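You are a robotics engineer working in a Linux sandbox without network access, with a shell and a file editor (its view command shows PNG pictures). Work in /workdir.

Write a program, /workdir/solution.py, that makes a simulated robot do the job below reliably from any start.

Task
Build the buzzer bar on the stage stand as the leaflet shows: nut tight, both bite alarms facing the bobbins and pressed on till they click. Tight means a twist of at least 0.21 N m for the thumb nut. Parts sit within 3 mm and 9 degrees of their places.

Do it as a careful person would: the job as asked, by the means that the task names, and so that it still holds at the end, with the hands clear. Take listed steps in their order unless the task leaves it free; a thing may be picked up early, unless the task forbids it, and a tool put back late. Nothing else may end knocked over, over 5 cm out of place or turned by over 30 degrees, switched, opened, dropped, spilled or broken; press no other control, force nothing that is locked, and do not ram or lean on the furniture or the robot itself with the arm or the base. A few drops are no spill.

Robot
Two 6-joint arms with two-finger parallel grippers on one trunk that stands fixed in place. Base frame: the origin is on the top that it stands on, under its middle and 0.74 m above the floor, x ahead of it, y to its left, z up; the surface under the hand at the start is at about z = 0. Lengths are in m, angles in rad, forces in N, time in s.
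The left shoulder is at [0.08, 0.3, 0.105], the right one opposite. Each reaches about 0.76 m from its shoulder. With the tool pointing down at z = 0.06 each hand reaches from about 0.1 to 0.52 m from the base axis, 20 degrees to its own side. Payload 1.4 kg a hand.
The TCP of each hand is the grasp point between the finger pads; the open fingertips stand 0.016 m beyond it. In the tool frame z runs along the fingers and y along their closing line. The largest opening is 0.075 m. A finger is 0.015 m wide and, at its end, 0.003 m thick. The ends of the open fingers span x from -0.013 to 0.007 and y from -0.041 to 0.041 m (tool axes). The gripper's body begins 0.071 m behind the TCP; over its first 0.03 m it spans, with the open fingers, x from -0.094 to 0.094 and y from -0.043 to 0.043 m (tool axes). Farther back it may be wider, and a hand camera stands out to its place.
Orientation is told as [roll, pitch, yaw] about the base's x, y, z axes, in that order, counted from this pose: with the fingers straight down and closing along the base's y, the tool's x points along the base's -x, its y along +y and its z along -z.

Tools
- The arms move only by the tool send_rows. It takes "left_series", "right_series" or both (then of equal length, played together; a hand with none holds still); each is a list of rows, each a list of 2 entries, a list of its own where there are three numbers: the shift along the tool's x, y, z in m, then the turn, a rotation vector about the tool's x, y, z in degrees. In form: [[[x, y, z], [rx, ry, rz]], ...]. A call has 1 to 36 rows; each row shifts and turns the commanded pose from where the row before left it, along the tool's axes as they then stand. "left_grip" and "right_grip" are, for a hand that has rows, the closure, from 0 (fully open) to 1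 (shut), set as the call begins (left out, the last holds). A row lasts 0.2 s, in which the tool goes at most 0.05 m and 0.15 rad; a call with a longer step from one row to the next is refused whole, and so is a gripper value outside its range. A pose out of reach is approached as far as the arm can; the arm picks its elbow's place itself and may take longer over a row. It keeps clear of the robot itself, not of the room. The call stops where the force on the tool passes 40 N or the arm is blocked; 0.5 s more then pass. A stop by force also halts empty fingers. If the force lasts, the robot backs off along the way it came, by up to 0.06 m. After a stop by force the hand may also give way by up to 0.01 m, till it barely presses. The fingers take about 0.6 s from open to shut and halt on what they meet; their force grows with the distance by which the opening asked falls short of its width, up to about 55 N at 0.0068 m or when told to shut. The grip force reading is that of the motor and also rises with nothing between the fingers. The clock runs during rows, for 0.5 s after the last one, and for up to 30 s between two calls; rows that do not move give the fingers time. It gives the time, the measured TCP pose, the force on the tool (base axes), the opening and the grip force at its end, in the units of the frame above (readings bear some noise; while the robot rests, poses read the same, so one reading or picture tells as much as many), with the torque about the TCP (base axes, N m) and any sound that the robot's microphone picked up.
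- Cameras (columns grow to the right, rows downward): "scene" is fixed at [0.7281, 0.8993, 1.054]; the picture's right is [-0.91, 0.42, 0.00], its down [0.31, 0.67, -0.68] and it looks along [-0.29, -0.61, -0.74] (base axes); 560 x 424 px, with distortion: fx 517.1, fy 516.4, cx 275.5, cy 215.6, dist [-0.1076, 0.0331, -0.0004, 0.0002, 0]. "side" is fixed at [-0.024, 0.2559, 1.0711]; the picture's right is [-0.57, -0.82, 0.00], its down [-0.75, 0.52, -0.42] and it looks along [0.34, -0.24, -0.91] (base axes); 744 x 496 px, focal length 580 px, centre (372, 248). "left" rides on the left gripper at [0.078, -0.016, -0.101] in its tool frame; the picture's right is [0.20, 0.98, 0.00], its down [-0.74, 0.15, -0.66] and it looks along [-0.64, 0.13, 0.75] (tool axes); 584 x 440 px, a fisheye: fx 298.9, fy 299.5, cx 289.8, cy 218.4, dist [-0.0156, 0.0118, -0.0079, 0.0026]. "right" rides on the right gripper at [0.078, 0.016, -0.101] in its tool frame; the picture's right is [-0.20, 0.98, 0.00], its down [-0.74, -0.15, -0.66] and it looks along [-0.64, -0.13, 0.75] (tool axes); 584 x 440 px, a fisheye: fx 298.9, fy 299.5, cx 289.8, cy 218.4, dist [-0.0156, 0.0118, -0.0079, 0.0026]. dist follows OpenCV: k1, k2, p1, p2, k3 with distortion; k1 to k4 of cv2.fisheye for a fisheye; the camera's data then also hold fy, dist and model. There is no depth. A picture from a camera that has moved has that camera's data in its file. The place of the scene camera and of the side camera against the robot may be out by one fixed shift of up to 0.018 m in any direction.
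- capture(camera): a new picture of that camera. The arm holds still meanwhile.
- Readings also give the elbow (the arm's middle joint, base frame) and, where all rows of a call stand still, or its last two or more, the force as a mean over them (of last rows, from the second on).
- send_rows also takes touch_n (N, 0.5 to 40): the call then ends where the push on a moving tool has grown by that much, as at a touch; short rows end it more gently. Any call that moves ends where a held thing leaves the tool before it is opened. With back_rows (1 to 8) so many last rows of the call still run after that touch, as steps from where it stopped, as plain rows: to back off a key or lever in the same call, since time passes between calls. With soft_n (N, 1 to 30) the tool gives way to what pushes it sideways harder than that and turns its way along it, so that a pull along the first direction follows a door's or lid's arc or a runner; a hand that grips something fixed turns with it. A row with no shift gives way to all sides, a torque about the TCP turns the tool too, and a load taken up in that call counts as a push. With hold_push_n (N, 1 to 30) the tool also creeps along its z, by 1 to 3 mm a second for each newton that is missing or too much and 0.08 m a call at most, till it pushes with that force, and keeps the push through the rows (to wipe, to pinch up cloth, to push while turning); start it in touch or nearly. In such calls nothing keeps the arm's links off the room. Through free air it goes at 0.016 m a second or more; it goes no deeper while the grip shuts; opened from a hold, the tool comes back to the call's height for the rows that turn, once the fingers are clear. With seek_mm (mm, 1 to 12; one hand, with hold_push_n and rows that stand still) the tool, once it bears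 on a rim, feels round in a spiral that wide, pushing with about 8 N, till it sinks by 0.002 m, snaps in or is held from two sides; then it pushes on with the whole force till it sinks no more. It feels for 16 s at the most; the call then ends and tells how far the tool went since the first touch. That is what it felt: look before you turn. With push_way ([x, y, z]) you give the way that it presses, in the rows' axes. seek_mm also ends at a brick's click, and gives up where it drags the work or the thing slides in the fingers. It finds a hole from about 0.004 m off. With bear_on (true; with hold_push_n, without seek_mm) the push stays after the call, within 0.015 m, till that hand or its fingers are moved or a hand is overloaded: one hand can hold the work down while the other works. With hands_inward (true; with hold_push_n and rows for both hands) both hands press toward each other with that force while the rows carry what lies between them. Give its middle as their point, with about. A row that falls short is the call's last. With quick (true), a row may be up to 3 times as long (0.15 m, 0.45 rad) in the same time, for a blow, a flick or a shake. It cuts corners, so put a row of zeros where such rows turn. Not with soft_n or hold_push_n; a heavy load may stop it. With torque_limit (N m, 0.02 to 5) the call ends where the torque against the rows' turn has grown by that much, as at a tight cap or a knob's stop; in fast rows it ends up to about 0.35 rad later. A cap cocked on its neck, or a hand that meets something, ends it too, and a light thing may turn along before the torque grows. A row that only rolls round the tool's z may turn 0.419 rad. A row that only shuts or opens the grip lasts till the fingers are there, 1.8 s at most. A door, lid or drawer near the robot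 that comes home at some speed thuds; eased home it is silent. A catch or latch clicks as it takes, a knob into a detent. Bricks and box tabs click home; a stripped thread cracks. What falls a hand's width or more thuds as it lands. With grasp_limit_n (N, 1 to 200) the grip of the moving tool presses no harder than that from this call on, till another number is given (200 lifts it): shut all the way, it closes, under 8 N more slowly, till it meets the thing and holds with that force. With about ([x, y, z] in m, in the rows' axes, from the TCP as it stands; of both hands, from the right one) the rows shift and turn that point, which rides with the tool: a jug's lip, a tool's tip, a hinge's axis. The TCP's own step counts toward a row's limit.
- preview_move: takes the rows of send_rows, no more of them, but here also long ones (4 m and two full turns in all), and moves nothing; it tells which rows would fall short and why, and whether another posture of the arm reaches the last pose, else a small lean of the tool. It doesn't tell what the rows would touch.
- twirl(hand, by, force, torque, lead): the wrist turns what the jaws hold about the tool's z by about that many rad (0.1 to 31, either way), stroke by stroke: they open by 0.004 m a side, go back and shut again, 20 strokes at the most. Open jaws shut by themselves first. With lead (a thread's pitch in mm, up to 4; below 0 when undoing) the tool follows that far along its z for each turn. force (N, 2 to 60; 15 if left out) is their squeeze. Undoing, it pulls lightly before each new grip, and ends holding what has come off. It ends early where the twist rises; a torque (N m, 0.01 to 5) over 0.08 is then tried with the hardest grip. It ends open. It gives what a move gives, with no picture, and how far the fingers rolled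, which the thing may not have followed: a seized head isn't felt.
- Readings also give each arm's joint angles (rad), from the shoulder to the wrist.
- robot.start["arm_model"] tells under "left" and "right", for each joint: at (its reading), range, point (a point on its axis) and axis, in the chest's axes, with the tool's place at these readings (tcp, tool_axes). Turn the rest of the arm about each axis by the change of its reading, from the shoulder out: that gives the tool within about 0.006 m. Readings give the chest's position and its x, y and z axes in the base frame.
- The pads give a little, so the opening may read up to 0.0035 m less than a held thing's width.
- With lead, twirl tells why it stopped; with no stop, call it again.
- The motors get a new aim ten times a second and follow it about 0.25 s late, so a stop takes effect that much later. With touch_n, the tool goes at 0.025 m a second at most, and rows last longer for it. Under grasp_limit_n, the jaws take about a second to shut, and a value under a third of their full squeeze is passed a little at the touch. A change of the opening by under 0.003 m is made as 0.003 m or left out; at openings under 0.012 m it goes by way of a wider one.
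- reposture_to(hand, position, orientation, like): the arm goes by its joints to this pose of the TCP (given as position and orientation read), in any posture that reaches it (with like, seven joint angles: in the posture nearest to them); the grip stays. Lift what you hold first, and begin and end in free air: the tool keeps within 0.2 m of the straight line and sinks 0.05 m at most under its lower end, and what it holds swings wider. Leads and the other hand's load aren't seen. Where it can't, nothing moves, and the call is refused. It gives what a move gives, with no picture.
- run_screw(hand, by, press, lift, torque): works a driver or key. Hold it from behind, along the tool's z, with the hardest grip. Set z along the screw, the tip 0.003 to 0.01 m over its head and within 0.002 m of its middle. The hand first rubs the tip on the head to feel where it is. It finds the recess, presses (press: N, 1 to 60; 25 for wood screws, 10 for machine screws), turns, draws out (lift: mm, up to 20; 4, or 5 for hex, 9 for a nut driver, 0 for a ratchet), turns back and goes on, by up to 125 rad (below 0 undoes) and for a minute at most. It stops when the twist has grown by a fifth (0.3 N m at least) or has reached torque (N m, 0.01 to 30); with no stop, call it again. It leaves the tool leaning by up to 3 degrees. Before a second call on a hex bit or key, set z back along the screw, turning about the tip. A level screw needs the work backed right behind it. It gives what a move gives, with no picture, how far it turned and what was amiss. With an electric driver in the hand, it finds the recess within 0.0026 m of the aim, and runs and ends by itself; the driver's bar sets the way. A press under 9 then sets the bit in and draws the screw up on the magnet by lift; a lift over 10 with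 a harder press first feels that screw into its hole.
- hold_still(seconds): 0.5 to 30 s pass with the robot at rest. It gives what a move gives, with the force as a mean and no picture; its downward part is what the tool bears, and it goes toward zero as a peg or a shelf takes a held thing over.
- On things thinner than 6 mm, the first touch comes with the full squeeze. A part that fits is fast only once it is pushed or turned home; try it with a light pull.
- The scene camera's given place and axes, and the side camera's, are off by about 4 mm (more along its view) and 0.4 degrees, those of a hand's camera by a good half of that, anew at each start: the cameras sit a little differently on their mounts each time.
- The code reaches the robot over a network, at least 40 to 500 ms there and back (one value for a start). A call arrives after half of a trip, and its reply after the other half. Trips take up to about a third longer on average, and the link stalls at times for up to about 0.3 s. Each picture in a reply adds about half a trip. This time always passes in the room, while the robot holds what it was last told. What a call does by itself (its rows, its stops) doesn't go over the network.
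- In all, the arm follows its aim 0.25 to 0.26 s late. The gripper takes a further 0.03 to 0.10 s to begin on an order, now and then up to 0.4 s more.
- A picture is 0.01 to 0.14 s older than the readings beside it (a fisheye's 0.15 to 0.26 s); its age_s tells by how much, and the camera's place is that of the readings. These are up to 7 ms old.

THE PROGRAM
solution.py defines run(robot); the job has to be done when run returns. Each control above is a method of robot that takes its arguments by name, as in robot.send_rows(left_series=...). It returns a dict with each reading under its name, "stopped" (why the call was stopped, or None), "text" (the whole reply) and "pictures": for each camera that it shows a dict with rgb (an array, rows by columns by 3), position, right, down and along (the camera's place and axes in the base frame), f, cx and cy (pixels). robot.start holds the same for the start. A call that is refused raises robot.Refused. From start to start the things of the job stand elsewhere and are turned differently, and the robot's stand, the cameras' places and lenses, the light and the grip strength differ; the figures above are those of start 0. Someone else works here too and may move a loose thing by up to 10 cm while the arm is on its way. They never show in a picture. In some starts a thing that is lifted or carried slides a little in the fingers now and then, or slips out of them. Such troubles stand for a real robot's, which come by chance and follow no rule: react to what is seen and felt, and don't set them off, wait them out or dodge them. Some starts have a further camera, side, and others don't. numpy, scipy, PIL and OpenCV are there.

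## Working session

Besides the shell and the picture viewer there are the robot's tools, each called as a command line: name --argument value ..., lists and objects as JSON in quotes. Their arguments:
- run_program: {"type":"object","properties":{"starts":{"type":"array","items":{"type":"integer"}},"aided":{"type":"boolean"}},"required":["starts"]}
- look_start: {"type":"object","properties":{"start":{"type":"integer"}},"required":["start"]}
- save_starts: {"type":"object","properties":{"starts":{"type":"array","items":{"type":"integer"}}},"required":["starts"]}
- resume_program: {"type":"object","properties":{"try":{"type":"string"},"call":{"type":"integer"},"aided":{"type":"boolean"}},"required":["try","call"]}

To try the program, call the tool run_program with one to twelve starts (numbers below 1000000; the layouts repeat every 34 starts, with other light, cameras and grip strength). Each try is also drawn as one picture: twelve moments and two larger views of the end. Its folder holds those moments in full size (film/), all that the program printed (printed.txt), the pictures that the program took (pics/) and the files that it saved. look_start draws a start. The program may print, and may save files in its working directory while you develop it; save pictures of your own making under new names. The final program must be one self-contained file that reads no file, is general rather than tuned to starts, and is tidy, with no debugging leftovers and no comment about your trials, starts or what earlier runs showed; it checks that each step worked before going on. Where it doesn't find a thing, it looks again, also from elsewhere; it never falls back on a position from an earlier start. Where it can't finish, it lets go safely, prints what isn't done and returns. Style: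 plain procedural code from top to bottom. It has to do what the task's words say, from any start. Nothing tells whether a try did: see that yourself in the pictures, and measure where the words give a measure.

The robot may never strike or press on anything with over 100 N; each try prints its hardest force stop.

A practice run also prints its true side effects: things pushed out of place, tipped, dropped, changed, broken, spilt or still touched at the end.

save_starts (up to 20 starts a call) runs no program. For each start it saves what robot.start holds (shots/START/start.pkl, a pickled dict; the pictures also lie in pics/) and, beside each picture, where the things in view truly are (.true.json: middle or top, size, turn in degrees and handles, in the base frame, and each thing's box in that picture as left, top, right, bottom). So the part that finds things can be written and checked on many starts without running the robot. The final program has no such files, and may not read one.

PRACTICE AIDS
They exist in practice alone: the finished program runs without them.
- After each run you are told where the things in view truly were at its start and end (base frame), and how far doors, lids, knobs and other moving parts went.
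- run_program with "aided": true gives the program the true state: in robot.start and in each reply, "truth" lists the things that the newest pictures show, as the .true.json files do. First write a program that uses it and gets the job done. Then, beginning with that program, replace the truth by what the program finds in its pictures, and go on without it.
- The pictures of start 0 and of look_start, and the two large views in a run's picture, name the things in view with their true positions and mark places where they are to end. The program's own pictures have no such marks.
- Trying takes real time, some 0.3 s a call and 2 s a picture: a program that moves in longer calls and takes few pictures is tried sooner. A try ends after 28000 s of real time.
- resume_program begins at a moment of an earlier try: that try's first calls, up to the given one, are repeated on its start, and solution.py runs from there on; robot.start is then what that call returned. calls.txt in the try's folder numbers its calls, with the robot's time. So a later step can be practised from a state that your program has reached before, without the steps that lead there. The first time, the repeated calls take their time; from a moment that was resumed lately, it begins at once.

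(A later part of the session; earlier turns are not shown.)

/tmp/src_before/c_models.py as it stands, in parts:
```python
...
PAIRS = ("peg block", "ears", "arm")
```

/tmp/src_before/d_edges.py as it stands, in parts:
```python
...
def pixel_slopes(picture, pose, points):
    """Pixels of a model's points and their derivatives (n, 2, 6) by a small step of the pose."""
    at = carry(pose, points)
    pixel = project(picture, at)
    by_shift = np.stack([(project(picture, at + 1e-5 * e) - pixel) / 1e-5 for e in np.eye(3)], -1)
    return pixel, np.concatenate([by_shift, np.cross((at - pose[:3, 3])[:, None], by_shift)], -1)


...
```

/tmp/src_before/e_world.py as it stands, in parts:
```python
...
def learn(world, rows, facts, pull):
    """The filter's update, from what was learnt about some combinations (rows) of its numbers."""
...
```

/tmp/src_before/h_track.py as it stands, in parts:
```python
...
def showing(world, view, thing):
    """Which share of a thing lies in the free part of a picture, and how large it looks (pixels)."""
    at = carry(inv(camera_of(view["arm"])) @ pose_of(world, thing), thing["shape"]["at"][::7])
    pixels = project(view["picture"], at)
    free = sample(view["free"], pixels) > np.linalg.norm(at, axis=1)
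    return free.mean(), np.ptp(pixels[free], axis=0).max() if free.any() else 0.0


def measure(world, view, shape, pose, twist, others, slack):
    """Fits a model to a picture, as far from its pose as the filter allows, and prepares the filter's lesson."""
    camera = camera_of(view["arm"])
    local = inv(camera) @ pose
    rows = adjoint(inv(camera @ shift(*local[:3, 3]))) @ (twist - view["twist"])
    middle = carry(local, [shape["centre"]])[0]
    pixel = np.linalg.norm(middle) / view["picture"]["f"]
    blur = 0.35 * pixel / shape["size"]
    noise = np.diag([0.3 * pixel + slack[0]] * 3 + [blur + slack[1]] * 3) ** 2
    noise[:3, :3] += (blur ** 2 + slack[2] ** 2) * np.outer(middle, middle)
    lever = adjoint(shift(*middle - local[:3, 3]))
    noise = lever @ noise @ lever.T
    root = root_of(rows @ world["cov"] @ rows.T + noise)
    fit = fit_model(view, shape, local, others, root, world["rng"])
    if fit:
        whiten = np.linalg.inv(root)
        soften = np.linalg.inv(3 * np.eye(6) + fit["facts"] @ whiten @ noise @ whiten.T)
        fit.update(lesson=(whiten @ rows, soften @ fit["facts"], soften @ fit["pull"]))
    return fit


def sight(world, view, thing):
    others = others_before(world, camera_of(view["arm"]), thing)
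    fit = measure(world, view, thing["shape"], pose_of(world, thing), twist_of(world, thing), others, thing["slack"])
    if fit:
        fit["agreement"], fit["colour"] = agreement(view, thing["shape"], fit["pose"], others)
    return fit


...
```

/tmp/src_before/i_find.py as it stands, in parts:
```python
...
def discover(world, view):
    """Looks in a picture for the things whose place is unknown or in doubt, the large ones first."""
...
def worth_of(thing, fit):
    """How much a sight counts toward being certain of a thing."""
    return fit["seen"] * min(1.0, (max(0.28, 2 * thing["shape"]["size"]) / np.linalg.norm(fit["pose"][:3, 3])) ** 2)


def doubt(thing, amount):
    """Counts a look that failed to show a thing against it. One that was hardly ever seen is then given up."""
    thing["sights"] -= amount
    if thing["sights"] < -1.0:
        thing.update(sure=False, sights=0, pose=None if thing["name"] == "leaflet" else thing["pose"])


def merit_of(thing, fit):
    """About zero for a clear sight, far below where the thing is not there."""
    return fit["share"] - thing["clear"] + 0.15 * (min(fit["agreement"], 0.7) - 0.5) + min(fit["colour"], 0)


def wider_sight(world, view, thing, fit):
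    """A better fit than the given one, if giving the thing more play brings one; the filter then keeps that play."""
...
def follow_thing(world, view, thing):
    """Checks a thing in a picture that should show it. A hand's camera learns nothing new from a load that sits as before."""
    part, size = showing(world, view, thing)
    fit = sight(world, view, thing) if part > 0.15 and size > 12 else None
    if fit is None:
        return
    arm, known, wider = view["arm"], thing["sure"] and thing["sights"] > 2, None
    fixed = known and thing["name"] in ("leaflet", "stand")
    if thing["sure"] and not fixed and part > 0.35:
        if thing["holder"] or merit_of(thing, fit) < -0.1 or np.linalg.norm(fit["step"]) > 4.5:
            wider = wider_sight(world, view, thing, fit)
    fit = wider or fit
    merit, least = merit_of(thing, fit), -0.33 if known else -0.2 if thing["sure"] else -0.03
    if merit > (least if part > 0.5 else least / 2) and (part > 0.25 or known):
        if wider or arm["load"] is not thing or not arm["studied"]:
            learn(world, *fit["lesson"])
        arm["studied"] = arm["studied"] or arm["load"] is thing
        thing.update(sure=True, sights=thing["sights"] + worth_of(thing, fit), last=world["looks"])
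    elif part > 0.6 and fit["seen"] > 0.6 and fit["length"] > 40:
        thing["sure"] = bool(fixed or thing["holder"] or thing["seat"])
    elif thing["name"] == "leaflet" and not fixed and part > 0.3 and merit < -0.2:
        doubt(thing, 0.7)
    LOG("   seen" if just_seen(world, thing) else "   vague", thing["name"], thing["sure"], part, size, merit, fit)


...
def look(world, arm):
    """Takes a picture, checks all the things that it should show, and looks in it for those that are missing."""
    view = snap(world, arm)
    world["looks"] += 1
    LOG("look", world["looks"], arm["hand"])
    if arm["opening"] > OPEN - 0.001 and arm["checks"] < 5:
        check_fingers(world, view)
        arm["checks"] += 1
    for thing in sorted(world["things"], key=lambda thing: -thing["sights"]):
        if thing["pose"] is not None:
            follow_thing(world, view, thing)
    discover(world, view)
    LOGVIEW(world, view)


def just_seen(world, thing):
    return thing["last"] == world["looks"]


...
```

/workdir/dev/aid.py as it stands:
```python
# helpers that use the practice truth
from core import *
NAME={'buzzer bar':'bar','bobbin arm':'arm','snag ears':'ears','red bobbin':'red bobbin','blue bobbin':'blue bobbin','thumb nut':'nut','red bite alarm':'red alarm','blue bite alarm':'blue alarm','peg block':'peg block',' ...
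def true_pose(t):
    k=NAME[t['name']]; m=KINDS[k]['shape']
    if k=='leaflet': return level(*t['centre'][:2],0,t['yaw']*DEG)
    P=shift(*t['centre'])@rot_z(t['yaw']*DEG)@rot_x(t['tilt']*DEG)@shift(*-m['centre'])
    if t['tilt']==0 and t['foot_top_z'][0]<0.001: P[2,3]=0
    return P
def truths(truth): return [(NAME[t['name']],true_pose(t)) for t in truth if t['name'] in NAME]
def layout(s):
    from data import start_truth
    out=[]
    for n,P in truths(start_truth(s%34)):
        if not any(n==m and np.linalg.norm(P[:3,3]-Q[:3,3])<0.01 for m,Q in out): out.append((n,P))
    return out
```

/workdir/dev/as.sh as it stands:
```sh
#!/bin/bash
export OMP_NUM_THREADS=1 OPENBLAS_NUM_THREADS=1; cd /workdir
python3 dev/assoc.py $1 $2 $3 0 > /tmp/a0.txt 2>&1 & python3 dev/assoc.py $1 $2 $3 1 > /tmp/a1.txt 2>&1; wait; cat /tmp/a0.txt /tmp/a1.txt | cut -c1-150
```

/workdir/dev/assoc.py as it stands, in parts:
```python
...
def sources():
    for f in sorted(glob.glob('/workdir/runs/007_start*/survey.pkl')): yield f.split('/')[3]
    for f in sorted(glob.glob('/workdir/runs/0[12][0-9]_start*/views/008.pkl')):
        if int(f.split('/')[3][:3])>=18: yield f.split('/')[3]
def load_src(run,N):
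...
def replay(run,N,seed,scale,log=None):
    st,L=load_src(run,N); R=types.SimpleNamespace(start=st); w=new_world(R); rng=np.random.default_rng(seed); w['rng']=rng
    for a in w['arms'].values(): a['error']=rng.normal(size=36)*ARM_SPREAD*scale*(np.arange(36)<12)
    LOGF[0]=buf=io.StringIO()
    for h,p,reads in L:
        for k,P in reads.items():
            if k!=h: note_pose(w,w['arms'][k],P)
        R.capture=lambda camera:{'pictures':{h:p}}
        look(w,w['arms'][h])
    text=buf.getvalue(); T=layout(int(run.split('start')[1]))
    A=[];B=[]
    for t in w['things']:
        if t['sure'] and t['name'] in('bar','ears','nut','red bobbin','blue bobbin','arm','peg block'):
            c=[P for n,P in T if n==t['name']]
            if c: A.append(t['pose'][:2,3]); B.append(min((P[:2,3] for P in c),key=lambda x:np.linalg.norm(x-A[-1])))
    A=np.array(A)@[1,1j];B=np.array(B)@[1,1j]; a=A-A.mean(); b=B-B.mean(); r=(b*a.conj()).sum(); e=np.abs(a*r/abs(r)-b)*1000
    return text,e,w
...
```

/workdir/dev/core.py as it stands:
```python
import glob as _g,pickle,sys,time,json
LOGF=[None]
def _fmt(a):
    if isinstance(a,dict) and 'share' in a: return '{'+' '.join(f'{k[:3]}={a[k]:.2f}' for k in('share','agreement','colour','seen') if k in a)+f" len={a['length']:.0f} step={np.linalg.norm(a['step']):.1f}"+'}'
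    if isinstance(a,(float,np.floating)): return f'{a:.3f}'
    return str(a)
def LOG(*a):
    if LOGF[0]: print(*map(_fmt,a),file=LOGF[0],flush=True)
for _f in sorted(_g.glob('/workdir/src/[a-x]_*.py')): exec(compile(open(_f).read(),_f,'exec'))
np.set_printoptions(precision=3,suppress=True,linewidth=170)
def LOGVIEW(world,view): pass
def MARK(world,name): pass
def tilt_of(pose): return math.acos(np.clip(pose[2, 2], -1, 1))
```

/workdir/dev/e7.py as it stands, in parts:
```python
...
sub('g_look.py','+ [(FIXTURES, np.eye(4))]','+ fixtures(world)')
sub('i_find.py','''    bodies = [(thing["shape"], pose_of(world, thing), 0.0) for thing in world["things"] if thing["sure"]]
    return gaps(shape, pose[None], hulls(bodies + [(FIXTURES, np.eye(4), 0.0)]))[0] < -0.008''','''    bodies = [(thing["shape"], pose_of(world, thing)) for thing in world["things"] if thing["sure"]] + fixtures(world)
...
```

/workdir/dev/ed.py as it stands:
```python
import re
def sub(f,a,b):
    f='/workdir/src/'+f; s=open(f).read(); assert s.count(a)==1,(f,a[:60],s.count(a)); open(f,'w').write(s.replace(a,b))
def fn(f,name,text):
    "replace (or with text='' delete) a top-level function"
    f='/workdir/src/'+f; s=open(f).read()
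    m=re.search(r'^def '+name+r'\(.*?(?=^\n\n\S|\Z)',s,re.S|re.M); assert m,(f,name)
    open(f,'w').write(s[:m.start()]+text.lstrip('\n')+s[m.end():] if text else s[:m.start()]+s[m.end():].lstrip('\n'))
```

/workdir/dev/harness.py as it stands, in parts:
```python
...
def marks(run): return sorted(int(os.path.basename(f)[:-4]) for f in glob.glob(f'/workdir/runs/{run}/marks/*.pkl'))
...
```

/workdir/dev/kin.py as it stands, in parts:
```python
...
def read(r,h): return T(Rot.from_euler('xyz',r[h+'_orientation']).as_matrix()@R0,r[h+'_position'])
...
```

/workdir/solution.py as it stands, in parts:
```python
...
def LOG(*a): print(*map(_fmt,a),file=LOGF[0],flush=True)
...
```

```bash
cd /workdir; python3 - <<'EOF'
s=open('dev/assoc.py').read()
s=s.replace("if int(f.split('/')[3][:3])>=18: yield","if int(f.split('/')[3][:3])>=18 and marks(f.split('/')[3]): yield")
s=s.replace("if c: A.append","if len(c)==1+(t['name'] in PAIRS): A.append")
open('dev/assoc.py','w').write(s)
EOF
grep -h '^found' /tmp/as_007_start111.txt /tmp/as_019_start134.txt | cut -c1-140; python3 -c "
import sys; sys.path.insert(0,'dev')
from aid import layout
import numpy as np
for s in (111,134): print([(n,np.round(P[:2,3],2).tolist()) for n,P in layout(s)])
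"; sed -n '/look 2/,/look 3/p' /tmp/as_007_start105.txt | cut -c1-140
```

```text
found stand [ 0.361 -0.027 -2.175] [0. 0. 1.] 2.410 {sha=0.82 agr=0.82 col=0.00 see=0.99 len=686 step=3.0}
found ears [ 0.677  0.168 -2.172] [0. 0. 1.] 2.733 {sha=0.93 agr=0.70 col=0.00 see=1.00 len=287 step=0.8}
found red alarm [0.567 0.045 3.076] [0.    0.988 0.156] 2.824 {sha=0.92 agr=0.83 col=0.81 see=1.00 len=206 step=0.7}
found peg block [0.557 0.218 0.874] [0. 0. 1.] 2.678 {sha=0.81 agr=0.90 col=0.00 see=1.00 len=135 step=2.9}
found nut [ 0.476  0.074 -3.051] [0. 0. 1.] 2.920 {sha=0.94 agr=0.99 col=0.00 see=1.00 len=65 step=0.3}
found arm [0.44  0.189 1.248] [0. 0. 1.] 2.347 {sha=0.65 agr=0.61 col=0.00 see=1.00 len=203 step=0.9}
found leaflet [ 0.513 -0.228 -2.456] [0. 0. 1.] 2.638 {sha=0.97 agr=0.87 col=0.00 see=0.85 len=859 step=1.0}
found arm [0.633 0.643 0.884] [0. 0. 1.] 2.082 {sha=0.59 agr=0.94 col=0.00 see=1.00 len=76 step=4.1}
found bar [ 0.345  0.179 -0.709] [0. 0. 1.] 2.237 {sha=0.84 agr=0.60 col=0.00 see=0.65 len=361 step=0.9}
found blue alarm [0.153 0.032 1.714] [0.    0.988 0.156] 2.693 {sha=0.82 agr=0.91 col=0.91 see=1.00 len=390 step=1.3}
found peg block [ 0.163 -0.185 -2.884] [0. 0. 1.] 2.372 {sha=0.85 agr=0.77 col=0.00 see=0.93 len=245 step=4.6}
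found red bobbin [ 0.276  0.073 -2.941] [0. 0. 1.] 2.331 {sha=0.88 agr=0.81 col=0.70 see=0.65 len=127 step=1.0}
found blue bobbin [0.146 0.189 1.984] [0. 0. 1.] 2.322 {sha=0.79 agr=0.62 col=0.41 see=1.00 len=190 step=1.2}
found ears [ 0.688  0.165 -2.26 ] [0. 0. 1.] 2.284 {sha=0.94 agr=0.84 col=0.00 see=1.00 len=223 step=1.1}
found leaflet [ 0.728 -0.387 -2.216] [0. 0. 1.] 2.463 {sha=0.96 agr=0.95 col=0.00 see=0.86 len=655 step=5.7}
found stand [0.39  0.204 0.715] [0. 0. 1.] 2.482 {sha=0.79 agr=0.74 col=0.00 see=0.98 len=811 step=4.4}
found bar [0.441 0.32  2.583] [0. 0. 1.] 2.562 {sha=0.76 agr=0.69 col=0.00 see=1.00 len=452 step=3.0}
found ears [ 0.483  0.476 -0.527] [0. 0. 1.] 2.477 {sha=0.91 agr=0.53 col=0.00 see=1.00 len=380 step=3.6}
found red alarm [0.628 0.428 1.595] [ 0.     0.993 -0.122] 2.349 {sha=0.80 agr=0.77 col=0.75 see=1.00 len=192 step=1.2}
found peg block [0.605 0.444 1.541] [0. 0. 1.] 2.464 {sha=0.78 agr=0.78 col=0.00 see=1.00 len=105 step=2.0}
found nut [ 0.618  0.225 -0.9  ] [0. 0. 1.] 2.865 {sha=0.89 agr=0.99 col=0.00 see=1.00 len=57 step=0.4}
found blue bobbin [ 0.395  0.045 -0.01 ] [0. 0. 1.] 2.751 {sha=0.82 agr=0.92 col=0.97 see=1.00 len=138 step=1.5}
found blue alarm [0.194 0.198 3.011] [0.    0.927 0.375] 2.316 {sha=0.84 agr=0.94 col=0.94 see=0.68 len=346 step=3.4}
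found peg block [ 0.173 -0.04  -2.307] [0. 0. 1.] 2.555 {sha=0.66 agr=0.89 col=0.00 see=1.00 len=238 step=1.7}
found arm [ 0.308  0.137 -1.856] [0. 0. 1.] 2.452 {sha=0.67 agr=0.81 col=0.00 see=1.00 len=355 step=1.4}
found arm [0.267 0.462 2.548] [0. 0. 1.] 2.504 {sha=0.73 agr=0.90 col=0.00 see=0.87 len=219 step=2.2}
found ears [ 0.231  0.038 -2.168] [0. 0. 1.] 2.365 {sha=0.87 agr=0.56 col=0.00 see=0.66 len=316 step=0.9}
found red bobbin [0.143 0.314 1.825] [0. 0. 1.] 2.519 {sha=0.89 agr=0.71 col=0.72 see=1.00 len=124 step=1.8}
[('bar', [0.33, 0.17]), ('arm', [0.43, 0.18]), ('ears', [0.67, 0.17]), ('red bobbin', [0.27, 0.07]), ('arm', [0.11, -0.07]), ('ears', [0.25, -0.13]), ('blue bobbin', [0.14, 0.18]), ('nut', [0.47, 0.07]), ('red alarm', [0.56, 0.04]), ('blue alarm', [0.14, 0.03]), ('peg block', [0.14, -0.2]), ('leaflet', [0.51, -0.24]), ('peg block', [0.55, 0.21])]
[('bar', [0.43, 0.31]), ('arm', [0.29, 0.47]), ('ears', [0.49, 0.47]), ('red bobbin', [0.16, 0.32]), ('arm', [0.32, 0.14]), ('ears', [0.23, 0.05]), ('blue bobbin', [0.37, 0.05]), ('nut', [0.59, 0.21]), ('red alarm', [0.61, 0.42]), ('blue alarm', [0.21, 0.2]), ('peg block', [0.18, -0.02]), ('leaflet', [0.53, -0.07])]
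look 2 right
   seen arm True 1.000 18.684 0.172 {sha=0.71 agr=1.00 col=0.00 see=1.00 len=61 step=4.0}
   vague bar True 0.328 28.410 -0.383 {sha=0.29 agr=0.73 col=0.00 see=0.31 len=134 step=1.3}
   vague ears False 1.000 60.313 -0.796 {sha=0.21 agr=-0.58 col=0.00 see=1.00 len=266 step=3.8}
   vague red bobbin False 1.000 19.508 -0.925 {sha=0.00 agr=-1.00 col=0.00 see=1.00 len=136 step=0.0}
found red bobbin [0.531 0.32  1.217] [0. 0. 1.] 2.269 {sha=0.81 agr=0.82 col=0.80 see=1.00 len=95 step=4.0}
hint arm [ 0.763  0.163 -0.965] [0. 0. 1.] 1.109 {sha=0.52 agr=0.95 col=0.00 see=1.00 len=89 step=1.5}
look 3 left
```

```bash
cd /workdir; python3 - <<'EOF'
import sys; sys.path.insert(0,'dev')
from ed import *
sub('h_track.py','''        fit.update(lesson=(whiten @ rows, soften @ fit["facts"], soften @ fit["pull"]))
''','''        fit.update(lesson=(whiten @ rows, soften @ fit["facts"], soften @ fit["pull"]),
                   scatter=np.linalg.norm(pixel_slopes(view["picture"], local, [shape["centre"]])[1][0] @ root, 2))
''')
sub('i_find.py','''    """Checks a thing in a picture that should show it. A hand's camera learns nothing new from a load that sits as before."""
    part, size = showing(world, view, thing)
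    fit = sight(world, view, thing) if part > 0.15 and size > 12 else None
    if fit is None:
        return
''','''    """Checks a thing in a picture that should show it. A hand's camera learns nothing new from a load that sits as before.
    Where it had to be sought far and wide, only a clear sight of long edges counts; without one, this tells how far (pixels)."""
    part, size = showing(world, view, thing)
    fit = sight(world, view, thing) if part > 0.15 and size > 12 else None
    if fit is None:
        return 0.0
    if fit["scatter"] > 6 and (fit["length"] < 12 * min(fit["scatter"], 22) or merit_of(thing, fit) < -0.04 or fit["agreement"] < 0.3):
        LOG("   unclear", thing["name"], thing["sure"], fit["scatter"], merit_of(thing, fit), fit)
        return fit["scatter"] * thing["sure"]
''')
sub('i_find.py','''    LOG("   seen" if just_seen(world, thing) else "   vague", thing["name"], thing["sure"], part, size, merit, fit)
''','''    LOG("   seen" if just_seen(world, thing) else "   vague", thing["name"], thing["sure"], part, size, merit, fit["scatter"], fit)
    return 0.0
''')
sub('i_find.py','''    for thing in sorted(world["things"], key=lambda thing: -thing["sights"]):
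        if thing["pose"] is not None:
            follow_thing(world, view, thing)
    discover(world, view)
''','''    known = sorted((thing for thing in world["things"] if thing["pose"] is not None), key=lambda thing: -thing["sights"])
    unclear = [thing for thing in known if follow_thing(world, view, thing)]
    if max([follow_thing(world, view, thing) for thing in unclear], default=0) < 15:
        discover(world, view)
''')
EOF
dev/as.sh 8 0.7 1
```

```text
007_start104 looks 8 sure 13 false 0 shifted 0 skip 0 err med 2.2 max 6.6 8s
007_start107 looks 8 sure 13 false 0 shifted 3 skip 0 err med 1.9 max 2.8 10s
007_start112 looks 8 sure 14 false 0 shifted 0 skip 2 err med 1.7 max 5.9 6s
007_start115 looks 8 sure 13 false 0 shifted 0 skip 2 err med 1.2 max 4.4 13s
007_start129 looks 8 sure 14 false 0 shifted 0 skip 1 err med 1.8 max 5.3 5s
007_start133 looks 8 sure 11 false 2 shifted 0 skip 1 err med 1.6 max 5.4 10s
018_start18 looks 8 sure 12 false 2 shifted 3 skip 4 err med 3.9 max 8.7 9s
018_start67 looks 8 sure 12 false 2 shifted 3 skip 1 err med 1.3 max 2.7 9s
019_start104 looks 8 sure 14 false 0 shifted 0 skip 0 err med 2.5 max 6.7 8s
019_start106 looks 8 sure 11 false 5 shifted 3 skip 7 err med 1.8 max 4.1 8s
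019_start108 looks 8 sure 14 false 0 shifted 0 skip 2 err med 1.5 max 7.9 8s
019_start134 looks 8 sure 13 false 1 shifted 6 skip 2 err med 2.5 max 6.2 7s
007_start105 looks 8 sure 14 false 0 shifted 0 skip 2 err med 1.1 max 5.1 8s
007_start111 looks 8 sure 14 false 0 shifted 0 skip 2 err med 1.5 max 5.3 7s
007_start114 looks 8 sure 13 false 0 shifted 0 skip 2 err med 1.9 max 5.3 6s
007_start116 looks 8 sure 14 false 1 shifted 0 skip 0 err med 1.1 max 4.7 8s
007_start132 looks 8 sure 14 false 0 shifted 0 skip 0 err med 1.3 max 4.1 5s
007_start134 looks 8 sure 13 false 0 shifted 0 skip 16 err med 1.2 max 2.7 7s
018_start36 looks 8 sure 13 false 0 shifted 0 skip 2 err med 1.9 max 4.6 7s
019_start103 looks 8 sure 13 false 0 shifted 0 skip 20 err med 1.9 max 3.1 8s
019_start105 looks 8 sure 13 false 0 shifted 0 skip 2 err med 1.7 max 5.3 8s
019_start107 looks 8 sure 12 false 0 shifted 1 skip 0 err med 1.5 max 5.0 9s
019_start109 looks 8 sure 10 false 0 shifted 0 skip 2 err med 1.5 max 3.9 9s
```

```bash
cd /workdir; grep -h 'unclear\|^look' /tmp/as_019_start103.txt | cut -c1-130 | head -24; grep -h 'unclear\|^look\|False' /tmp/as_019_start106.txt | cut -c1-130;  grep -h 'unclear\|^look' /tmp/as_007_start134.txt | cut -c1-130 | head -14
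```

```text
look 1 left
look 2 right
   unclear peg block True 24.467 0.137 {sha=0.79 agr=0.78 col=0.00 see=0.55 len=58 step=1.9}
   unclear red alarm True 27.435 0.031 {sha=0.73 agr=0.83 col=0.59 see=1.00 len=189 step=3.7}
   unclear ears True 24.571 -0.333 {sha=0.57 agr=0.09 col=0.00 see=1.00 len=180 step=3.6}
   unclear nut True 27.233 0.094 {sha=0.91 agr=0.99 col=0.00 see=1.00 len=60 step=1.1}
   unclear peg block True 35.270 -0.159 {sha=0.75 agr=-0.99 col=0.00 see=1.00 len=159 step=4.1}
   unclear peg block True 24.467 0.144 {sha=0.79 agr=0.78 col=0.00 see=0.53 len=56 step=1.8}
   unclear red alarm True 27.435 0.008 {sha=0.71 agr=0.82 col=0.62 see=1.00 len=192 step=3.5}
   unclear ears True 24.571 -0.316 {sha=0.59 agr=0.08 col=0.00 see=1.00 len=174 step=3.8}
   unclear nut True 27.233 0.090 {sha=0.91 agr=0.99 col=0.00 see=1.00 len=59 step=1.1}
   unclear peg block True 35.270 -0.054 {sha=0.85 agr=-1.00 col=0.00 see=1.00 len=143 step=5.5}
look 3 right
   unclear red bobbin True 25.689 0.157 {sha=0.83 agr=0.76 col=0.82 see=0.33 len=40 step=1.3}
   unclear peg block True 25.788 0.113 {sha=0.76 agr=0.86 col=0.00 see=1.00 len=149 step=2.0}
   unclear red alarm True 29.792 0.233 {sha=0.93 agr=0.93 col=0.81 see=0.33 len=113 step=1.0}
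   unclear nut True 28.332 0.101 {sha=0.92 agr=0.99 col=0.00 see=1.00 len=90 step=0.9}
   unclear peg block True 39.142 0.024 {sha=0.67 agr=0.86 col=0.00 see=1.00 len=221 step=2.3}
   unclear red bobbin True 25.689 0.155 {sha=0.83 agr=0.77 col=0.83 see=0.33 len=40 step=1.3}
   unclear peg block True 25.788 0.101 {sha=0.75 agr=0.87 col=0.00 see=1.00 len=151 step=2.0}
   unclear red alarm True 29.792 0.224 {sha=0.92 agr=0.91 col=0.82 see=0.36 len=127 step=1.1}
   unclear nut True 28.332 0.104 {sha=0.92 agr=0.99 col=0.00 see=1.00 len=86 step=0.9}
   unclear peg block True 39.142 0.042 {sha=0.69 agr=0.73 col=0.00 see=1.00 len=231 step=2.4}
look 4 left
look 1 left
look 2 right
   unclear red alarm True 24.165 0.084 {sha=0.80 agr=0.60 col=0.00 see=0.49 len=76 step=1.9}
   unclear peg block True 25.277 0.145 {sha=0.79 agr=0.84 col=0.00 see=1.00 len=115 step=2.2}
   unclear arm True 27.139 0.163 {sha=0.70 agr=0.84 col=0.00 see=1.00 len=156 step=3.1}
   vague peg block False 1.000 57.810 -0.522 5.478 {sha=0.28 agr=-0.32 col=0.00 see=1.00 len=194 step=3.8}
   vague arm False 1.000 40.185 -0.735 4.697 {sha=0.00 agr=-0.60 col=0.00 see=1.00 len=170 step=0.0}
look 3 left
   vague arm False 1.000 21.232 -0.701 1.524 {sha=0.01 agr=-0.44 col=0.00 see=1.00 len=77 step=0.1}
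look 4 right
look 5 left
   unclear peg block True 6.053 -0.065 {sha=0.76 agr=-0.45 col=0.00 see=0.86 len=279 step=1.3}
   unclear peg block True 6.053 -0.140 {sha=0.68 agr=-0.46 col=0.00 see=0.82 len=329 step=1.3}
look 6 right
   unclear peg block True 8.135 0.148 {sha=0.89 agr=0.12 col=0.00 see=0.80 len=340 step=1.7}
   unclear peg block True 7.569 0.165 {sha=0.90 agr=0.13 col=0.00 see=0.81 len=354 step=1.4}
look 7 right
   vague peg block False 1.000 56.032 -0.203 3.755 {sha=0.66 agr=-0.75 col=0.00 see=1.00 len=170 step=2.2}
look 8 right
   vague peg block False 1.000 50.790 -0.208 3.319 {sha=0.67 agr=-0.83 col=0.00 see=1.00 len=177 step=2.2}
look 1 left
look 2 right
   unclear stand True 24.708 0.001 {sha=0.78 agr=0.19 col=0.00 see=0.74 len=330 step=1.4}
   unclear bar True 23.376 0.012 {sha=0.77 agr=0.11 col=0.00 see=0.56 len=145 step=1.8}
   unclear ears True 29.355 -0.457 {sha=0.47 agr=-0.09 col=0.00 see=0.81 len=237 step=2.6}
   unclear blue bobbin True 27.338 0.097 {sha=0.77 agr=0.81 col=0.79 see=1.00 len=125 step=0.9}
   unclear ears True 22.366 -0.376 {sha=0.62 agr=-0.52 col=0.00 see=0.60 len=137 step=1.4}
   unclear nut True 24.129 -0.200 {sha=0.83 agr=-0.70 col=0.00 see=1.00 len=38 step=3.0}
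   unclear red alarm True 22.952 -0.047 {sha=0.90 agr=0.57 col=-0.23 see=1.00 len=47 step=0.8}
   unclear peg block True 22.931 -0.155 {sha=0.75 agr=-1.00 col=0.00 see=1.00 len=88 step=4.5}
   unclear stand True 24.708 0.003 {sha=0.78 agr=0.18 col=0.00 see=0.74 len=329 step=1.5}
   unclear bar True 23.376 0.008 {sha=0.77 agr=0.10 col=0.00 see=0.57 len=147 step=1.7}
   unclear ears True 29.355 -0.579 {sha=0.47 agr=-0.90 col=0.00 see=1.00 len=298 step=4.8}
   unclear blue bobbin True 27.338 0.095 {sha=0.76 agr=0.81 col=0.80 see=1.00 len=124 step=0.9}
```

```bash
cd /workdir; python3 - <<'EOF'
import sys; sys.path.insert(0,'dev')
from ed import *
fn('i_find.py','follow_thing','''
def follow_thing(world, view, thing, wary):
    """Checks a thing in a picture that should show it. A hand's camera learns nothing new from a load that sits as before.
    If it is wary, a wide search counts only where it ends in a clear sight of long edges; else it tells how wide (pixels)."""
    part, size = showing(world, view, thing)
    fit = sight(world, view, thing) if part > 0.15 and size > 12 else None
    if fit is None:
        return 0.0
    arm, known, wider, wide = view["arm"], thing["sure"] and thing["sights"] > 2, None, fit["scatter"] > 6
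    if wary and wide and (fit["length"] < 12 * min(fit["scatter"], 22) or merit_of(thing, fit) < -0.04):
        LOG("   unclear", thing["name"], thing["sure"], fit["scatter"], merit_of(thing, fit), fit)
        return fit["scatter"]
    fixed = known and thing["name"] in ("leaflet", "stand")
    if thing["sure"] and not fixed and part > 0.35:
        if thing["holder"] or merit_of(thing, fit) < -0.1 or np.linalg.norm(fit["step"]) > 4.5:
            wider = wider_sight(world, view, thing, fit)
    fit = wider or fit
    merit, least = merit_of(thing, fit), -0.03 if not thing["sure"] else -0.12 if wide else -0.33 if known else -0.2
    if merit > (least if part > 0.5 else least / 2) and (part > 0.25 or known):
        if wider or arm["load"] is not thing or not arm["studied"]:
            learn(world, *fit["lesson"])
        arm["studied"] = arm["studied"] or arm["load"] is thing
        thing.update(sure=True, sights=thing["sights"] + worth_of(thing, fit), last=world["looks"])
    elif part > 0.6 and fit["seen"] > 0.6 and fit["length"] > 40:
        thing["sure"] = bool(fixed or thing["holder"] or thing["seat"])
    elif thing["name"] == "leaflet" and not fixed and part > 0.3 and merit < -0.2:
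        doubt(thing, 0.7)
    LOG("   seen" if just_seen(world, thing) else "   vague", thing["name"], thing["sure"], part, size, merit, fit["scatter"], fit)
    return 0.0
''')
sub('i_find.py','''    unclear = [thing for thing in known if follow_thing(world, view, thing)]
    if max([follow_thing(world, view, thing) for thing in unclear], default=0) < 15:
        discover(world, view)
''','''    unclear = [(follow_thing(world, view, thing, True), thing) for thing in known]
    if any(just_seen(world, thing) for thing in known) or all(scatter < 15 or not thing["sure"] for scatter, thing in unclear):
        for scatter, thing in unclear:
            if scatter:
                follow_thing(world, view, thing, False)
        discover(world, view)
''')
EOF
dev/as.sh 8 0.7 1; dev/as.sh 6 1.0 2
```

```text
007_start104 looks 8 sure 13 false 0 shifted 0 skip 0 err med 2.2 max 6.6 8s
007_start107 looks 8 sure 13 false 0 shifted 3 skip 0 err med 1.9 max 2.8 11s
007_start112 looks 8 sure 14 false 0 shifted 0 skip 2 err med 1.7 max 5.9 7s
007_start115 looks 8 sure 13 false 0 shifted 0 skip 2 err med 1.2 max 4.4 13s
007_start129 looks 8 sure 14 false 0 shifted 0 skip 1 err med 1.8 max 5.3 5s
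007_start133 looks 8 sure 11 false 2 shifted 0 skip 1 err med 1.6 max 5.4 11s
018_start18 looks 8 sure 12 false 2 shifted 3 skip 2 err med 3.9 max 8.8 9s
018_start67 looks 8 sure 12 false 2 shifted 3 skip 1 err med 1.3 max 2.7 9s
019_start104 looks 8 sure 14 false 0 shifted 0 skip 0 err med 2.5 max 6.7 8s
019_start106 looks 8 sure 11 false 6 shifted 3 skip 4 err med 1.5 max 3.2 8s
019_start108 looks 8 sure 14 false 0 shifted 0 skip 0 err med 1.5 max 8.0 8s
019_start134 looks 8 sure 13 false 1 shifted 6 skip 0 err med 2.5 max 6.4 7s
007_start105 looks 8 sure 14 false 0 shifted 0 skip 2 err med 1.1 max 5.1 9s
007_start111 looks 8 sure 14 false 0 shifted 0 skip 2 err med 1.5 max 5.3 7s
007_start114 looks 8 sure 13 false 0 shifted 0 skip 2 err med 1.9 max 5.3 7s
007_start116 looks 8 sure 14 false 1 shifted 0 skip 0 err med 1.1 max 4.7 8s
007_start132 looks 8 sure 14 false 0 shifted 0 skip 0 err med 1.3 max 4.1 5s
007_start134 looks 8 sure 14 false 0 shifted 0 skip 0 err med 0.9 max 2.5 7s
018_start36 looks 8 sure 13 false 0 shifted 0 skip 0 err med 1.9 max 4.4 7s
019_start103 looks 8 sure 13 false 0 shifted 0 skip 10 err med 2.0 max 3.1 7s
019_start105 looks 8 sure 13 false 0 shifted 0 skip 2 err med 1.7 max 5.3 8s
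019_start107 looks 8 sure 12 false 0 shifted 1 skip 0 err med 1.5 max 5.0 9s
019_start109 looks 8 sure 10 false 0 shifted 0 skip 0 err med 1.5 max 3.8 10s
007_start104 looks 6 sure 13 false 1 shifted 4 skip 0 err med 3.8 max 10.6 9s
007_start107 looks 6 sure 11 false 0 shifted 1 skip 1 err med 4.5 max 10.6 9s
007_start112 looks 6 sure 12 false 1 shifted 1 skip 13 err med 1.8 max 8.1 7s
007_start115 looks 6 sure 12 false 2 shifted 0 skip 4 err med 1.9 max 6.0 13s
007_start129 looks 6 sure 12 false 7 shifted 4 skip 11 err med 4.6 max 8.1 11s
007_start133 looks 6 sure 10 false 2 shifted 2 skip 1 err med 2.6 max 6.2 10s
018_start18 looks 6 sure 10 false 1 shifted 4 skip 9 err med 4.3 max 12.8 11s
018_start67 looks 6 sure 8 false 1 shifted 0 skip 6 err med 2.1 max 7.0 8s
019_start104 looks 6 sure 13 false 0 shifted 2 skip 0 err med 4.4 max 8.4 8s
019_start106 looks 6 sure 11 false 0 shifted 5 skip 11 err med 3.4 max 5.5 10s
019_start108 looks 6 sure 14 false 0 shifted 4 skip 0 err med 2.7 max 16.1 9s
019_start134 looks 6 sure 14 false 0 shifted 3 skip 10 err med 2.2 max 4.5 6s
007_start105 looks 6 sure 14 false 0 shifted 2 skip 2 err med 2.4 max 6.9 9s
007_start111 looks 6 sure 13 false 4 shifted 5 skip 1 err med 29.8 max 215.4 10s
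007_start114 looks 6 sure 13 false 0 shifted 2 skip 2 err med 2.6 max 10.3 6s
007_start116 looks 6 sure 14 false 0 shifted 10 skip 0 err med 4.3 max 13.9 8s
007_start132 looks 6 sure 12 false 0 shifted 1 skip 5 err med 2.1 max 4.8 8s
007_start134 looks 6 sure 14 false 3 shifted 6 skip 0 err med 2.1 max 7.8 9s
018_start36 looks 6 sure 13 false 0 shifted 6 skip 0 err med 4.6 max 10.8 7s
019_start103 looks 6 sure 13 false 0 shifted 0 skip 11 err med 10.0 max 55.6 7s
019_start105 looks 6 sure 13 false 3 shifted 8 skip 2 err med 28.7 max 217.4 10s
019_start107 looks 6 sure 11 false 0 shifted 0 skip 1 err med 2.2 max 5.7 8s
019_start109 looks 6 sure 7 false 0 shifted 2 skip 7 err med 5.5 max 6.9 7s
```

```bash
cd /workdir; for r in 019_start105 007_start111; do echo == $r; cut -c1-130 /tmp/as_$r.txt | grep -v '^hint' | sed -n '1,48p'; done
```

```text
== 019_start105
look 1 left
found stand [ 0.465 -0.13  -2.152] [0. 0. 1.] 2.291 {sha=0.78 agr=0.78 col=0.00 see=0.97 len=664 step=4.2}
found bar [0.324 0.132 0.809] [0. 0. 1.] 2.328 {sha=0.83 agr=0.66 col=0.00 see=0.74 len=389 step=3.8}
found ears [ 0.484  0.199 -0.089] [0. 0. 1.] 2.623 {sha=0.89 agr=0.84 col=0.00 see=1.00 len=337 step=4.1}
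found red bobbin [0.421 0.006 2.213] [0. 0. 1.] 2.643 {sha=0.84 agr=0.82 col=0.80 see=1.00 len=116 step=1.4}
found blue bobbin [ 0.297 -0.128 -2.428] [0. 0. 1.] 2.775 {sha=0.87 agr=0.92 col=0.97 see=1.00 len=122 step=0.8}
found arm [ 0.414  0.325 -0.301] [0. 0. 1.] 2.447 {sha=0.68 agr=0.70 col=0.00 see=1.00 len=219 step=1.6}
look 2 right
   unclear arm True 25.740 0.024 {sha=0.56 agr=0.99 col=0.00 see=0.18 len=15 step=1.5}
   unclear bar True 28.553 0.020 {sha=0.73 agr=0.46 col=0.00 see=0.52 len=192 step=1.0}
   seen stand True 0.758 62.130 0.080 32.860 {sha=0.79 agr=0.64 col=0.00 see=0.82 len=593 step=1.6}
   seen ears True 1.000 61.649 0.090 3.212 {sha=0.93 agr=0.49 col=0.00 see=1.00 len=293 step=3.9}
   shifted red bobbin {sha=0.84 agr=0.84 col=0.71 see=1.00 len=120 step=6.5}
   seen red bobbin True 1.000 19.627 0.184 3.745 {sha=0.85 agr=0.87 col=0.72 see=1.00 len=122 step=3.7}
   vague blue bobbin True 0.642 20.645 -0.925 4.058 {sha=0.00 agr=-1.00 col=0.00 see=0.55 len=96 step=0.0}
   seen bar True 0.564 79.615 0.044 1.461 {sha=0.75 agr=0.47 col=0.00 see=0.46 len=179 step=1.9}
found leaflet [ 0.652 -0.201 -2.652] [0. 0. 1.] 2.598 {sha=0.98 agr=0.95 col=0.00 see=0.91 len=952 step=5.3}
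found red alarm [ 0.647  0.034 -2.659] [0.    0.988 0.156] 2.582 {sha=0.90 agr=0.71 col=0.65 see=1.00 len=168 step=1.1}
found peg block [ 0.678  0.134 -2.752] [0. 0. 1.] 2.227 {sha=0.82 agr=0.66 col=0.00 see=1.00 len=66 step=1.9}
look 3 left
   seen leaflet True 0.346 273.018 -0.008 5.784 {sha=0.84 agr=0.93 col=0.00 see=0.35 len=275 step=5.2}
   vague stand True 0.522 78.060 -0.416 3.648 {sha=0.33 agr=0.36 col=0.00 see=0.57 len=437 step=3.2}
   seen red bobbin True 0.580 20.719 -0.177 2.540 {sha=0.69 agr=-0.62 col=0.00 see=0.27 len=20 step=3.4}
   vague bar False 0.668 94.566 -0.559 2.764 {sha=0.26 agr=-0.32 col=0.00 see=0.68 len=361 step=2.3}
   vague blue bobbin False 1.000 23.871 -0.881 3.168 {sha=0.03 agr=-0.90 col=0.00 see=1.00 len=172 step=2.5}
found bar [0.333 0.159 0.838] [0. 0. 1.] 2.474 {sha=0.87 agr=0.72 col=0.00 see=0.75 len=400 step=1.3}
found blue alarm [ 0.3   -0.001 -1.388] [0.    0.988 0.156] 2.367 {sha=0.79 agr=0.92 col=0.89 see=1.00 len=414 step=4.2}
found blue bobbin [ 0.333 -0.089 -2.929] [0. 0. 1.] 2.547 {sha=0.82 agr=0.88 col=0.95 see=1.00 len=173 step=1.7}
found arm [ 0.363  0.073 -0.799] [0. 0. 1.] 2.300 {sha=0.60 agr=0.86 col=0.00 see=1.00 len=250 step=1.1}
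look 4 left
   vague ears False 1.000 87.567 -0.984 3.564 {sha=0.06 agr=-0.88 col=0.00 see=1.00 len=359 step=0.8}
   vague bar True 0.336 53.711 -0.316 5.585 {sha=0.41 agr=0.35 col=0.00 see=0.35 len=242 step=2.4}
   shifted arm {sha=0.20 agr=-0.53 col=0.00 see=1.00 len=249 step=2.0}
   seen arm True 1.000 60.705 0.119 6.033 {sha=0.66 agr=0.72 col=0.00 see=0.80 len=189 step=4.8}
   seen peg block True 0.588 43.882 -0.029 4.500 {sha=0.65 agr=0.53 col=0.00 see=0.81 len=98 step=1.5}
found ears [ 0.501  0.257 -0.211] [0. 0. 1.] 2.743 {sha=0.93 agr=0.79 col=0.00 see=1.00 len=471 step=1.5}
found nut [0.273 0.261 2.178] [0. 0. 1.] 2.840 {sha=0.95 agr=0.91 col=0.00 see=1.00 len=133 step=0.7}
look 5 left
   shifted leaflet {sha=0.94 agr=0.95 col=0.00 see=0.50 len=438 step=6.3}
   seen leaflet True 0.577 249.440 0.096 4.263 {sha=0.95 agr=0.95 col=0.00 see=0.50 len=436 step=5.1}
   seen blue alarm True 1.000 97.938 0.099 3.626 {sha=0.80 agr=0.95 col=0.93 see=1.00 len=425 step=2.2}
   shifted stand {sha=0.18 agr=0.20 col=0.00 see=0.74 len=636 step=3.2}
   seen stand True 0.736 112.383 0.185 5.952 {sha=0.89 agr=0.82 col=0.00 see=0.64 len=604 step=6.3}
   shifted red bobbin {sha=0.17 agr=-0.81 col=0.02 see=1.00 len=165 step=3.2}
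   seen red bobbin True 1.000 25.642 0.083 4.507 {sha=0.75 agr=0.82 col=0.81 see=1.00 len=176 step=4.1}
   seen arm True 0.663 39.447 0.154 1.548 {sha=0.69 agr=0.91 col=0.00 see=0.48 len=17 step=2.8}
   seen blue bobbin True 1.000 27.653 -0.026 1.415 {sha=0.71 agr=0.27 col=0.93 see=1.00 len=210 step=2.5}
   seen bar True 0.299 36.958 0.071 1.328 {sha=0.75 agr=0.67 col=0.00 see=0.31 len=195 step=1.1}
== 007_start111
look 1 left
found stand [ 0.44  -0.126  0.836] [0. 0. 1.] 2.224 {sha=0.81 agr=0.82 col=0.00 see=0.99 len=684 step=5.7}
found ears [0.745 0.119 2.194] [0. 0. 1.] 2.582 {sha=0.84 agr=0.47 col=0.00 see=1.00 len=256 step=4.0}
found red alarm [0.587 0.004 3.026] [0.    0.988 0.156] 2.804 {sha=0.91 agr=0.84 col=0.81 see=1.00 len=210 step=3.2}
found peg block [0.58  0.187 0.841] [0. 0. 1.] 2.661 {sha=0.82 agr=0.92 col=0.00 see=1.00 len=137 step=1.7}
found nut [ 0.482  0.041 -2.917] [0. 0. 1.] 2.914 {sha=0.94 agr=1.00 col=0.00 see=1.00 len=67 step=1.1}
found arm [0.451 0.169 1.041] [0. 0. 1.] 2.320 {sha=0.65 agr=0.57 col=0.00 see=1.00 len=197 step=1.7}
look 2 right
   seen stand True 0.818 62.779 0.096 31.138 {sha=0.83 agr=0.45 col=0.00 see=0.92 len=630 step=1.9}
   seen arm True 1.000 33.474 -0.052 2.905 {sha=0.54 agr=0.35 col=0.00 see=1.00 len=143 step=4.0}
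   vague nut False 1.000 15.841 -1.070 1.499 {sha=0.00 agr=-1.00 col=0.00 see=1.00 len=58 step=0.1}
   vague red alarm False 1.000 42.011 -0.594 2.241 {sha=0.27 agr=-0.38 col=0.00 see=1.00 len=179 step=2.6}
   shifted peg block {sha=0.39 agr=-0.04 col=0.00 see=1.00 len=105 step=2.2}
   seen peg block True 1.000 33.134 0.147 3.677 {sha=0.80 agr=0.72 col=0.00 see=1.00 len=104 step=3.8}
   vague ears False 1.000 48.009 -0.379 3.324 {sha=0.56 agr=-0.15 col=0.00 see=1.00 len=263 step=3.9}
found leaflet [ 0.538 -0.263 -2.425] [0. 0. 1.] 2.623 {sha=0.97 agr=0.88 col=0.00 see=0.85 len=865 step=2.3}
found red alarm [0.557 0.001 2.548] [ 0.     0.993 -0.122] 2.614 {sha=0.85 agr=0.83 col=0.81 see=1.00 len=183 step=4.2}
found nut [ 0.49   0.046 -2.036] [0. 0. 1.] 2.701 {sha=0.87 agr=0.70 col=0.00 see=1.00 len=58 step=0.5}
found arm [0.705 0.123 1.73 ] [0. 0. 1.] 2.196 {sha=0.59 agr=0.48 col=0.00 see=1.00 len=82 step=1.3}
look 3 right
   seen stand True 0.790 80.726 0.132 5.994 {sha=0.84 agr=0.65 col=0.00 see=0.80 len=631 step=3.0}
   seen ears True 0.270 32.334 0.065 3.658 {sha=0.95 agr=0.23 col=0.00 see=0.20 len=54 step=1.7}
found bar [ 0.363  0.159 -0.804] [0. 0. 1.] 2.227 {sha=0.83 agr=0.59 col=0.00 see=0.65 len=365 step=0.7}
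found blue alarm [0.165 0.026 1.591] [0.    0.988 0.156] 2.603 {sha=0.82 agr=0.92 col=0.91 see=1.00 len=391 step=1.6}
found peg block [ 0.149 -0.208  2.299] [0. 0. 1.] 2.553 {sha=0.85 agr=0.75 col=0.00 see=0.97 len=300 step=2.0}
found blue bobbin [0.167 0.179 1.996] [0. 0. 1.] 2.335 {sha=0.79 agr=0.62 col=0.41 see=1.00 len=183 step=1.6}
look 4 left
   shifted stand {sha=0.81 agr=0.94 col=0.00 see=0.67 len=842 step=7.5}
   seen stand True 0.809 126.076 0.108 9.190 {sha=0.81 agr=0.94 col=0.00 see=0.67 len=850 step=5.5}
   shifted leaflet {sha=0.72 agr=0.95 col=0.00 see=0.56 len=503 step=5.4}
   seen leaflet True 0.538 271.881 0.116 5.197 {sha=0.97 agr=0.95 col=0.00 see=0.50 len=465 step=5.1}
   shifted arm {sha=0.23 agr=-0.40 col=0.00 see=1.00 len=330 step=1.4}
   seen arm True 1.000 81.882 -0.170 8.351 {sha=0.41 agr=0.41 col=0.00 see=1.00 len=350 step=4.1}
   seen peg block True 1.000 78.745 0.144 5.733 {sha=0.79 agr=0.88 col=0.00 see=1.00 len=231 step=3.6}
   vague bar True 0.216 40.294 0.011 5.717 {sha=0.68 agr=0.88 col=0.00 see=0.22 len=228 step=4.0}
   seen nut True 1.000 31.538 0.118 3.415 {sha=0.94 agr=0.99 col=0.00 see=1.00 len=126 step=1.9}
   shifted red alarm {sha=0.92 agr=0.93 col=0.89 see=0.94 len=310 step=4.6}
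   seen red alarm True 0.952 81.140 0.223 6.405 {sha=0.92 agr=0.93 col=0.89 see=0.94 len=310 step=4.0}
   vague ears True 0.580 72.418 -0.407 2.097 {sha=0.55 agr=-0.25 col=0.00 see=0.44 len=179 step=3.5}
   seen arm True 1.000 37.357 -0.123 2.609 {sha=0.49 agr=0.24 col=0.00 see=1.00 len=174 step=1.6}
found ears [ 0.705  0.133 -2.153] [0. 0. 1.] 2.340 {sha=0.93 agr=0.80 col=0.00 see=0.88 len=322 step=1.1}
look 5 left
look 6 left
   unclear peg block True 7.854 0.186 {sha=0.84 agr=0.83 col=0.00 see=0.26 len=91 step=1.5}
   seen arm True 0.962 51.368 -0.009 4.170 {sha=0.63 agr=0.02 col=0.00 see=0.78 len=73 step=3.2}
   vague ears True 0.778 110.054 -0.793 2.019 {sha=0.21 agr=-0.62 col=0.00 see=0.48 len=218 step=5.6}
   vague ears False 0.773 83.344 -0.343 2.708 {sha=0.57 agr=-0.02 col=0.00 see=0.74 len=262 step=1.8}
found ears [ 0.744  0.135 -2.174] [0. 0. 1.] 2.426 {sha=0.92 agr=0.88 col=0.00 see=1.00 len=518 step=5.5}
```

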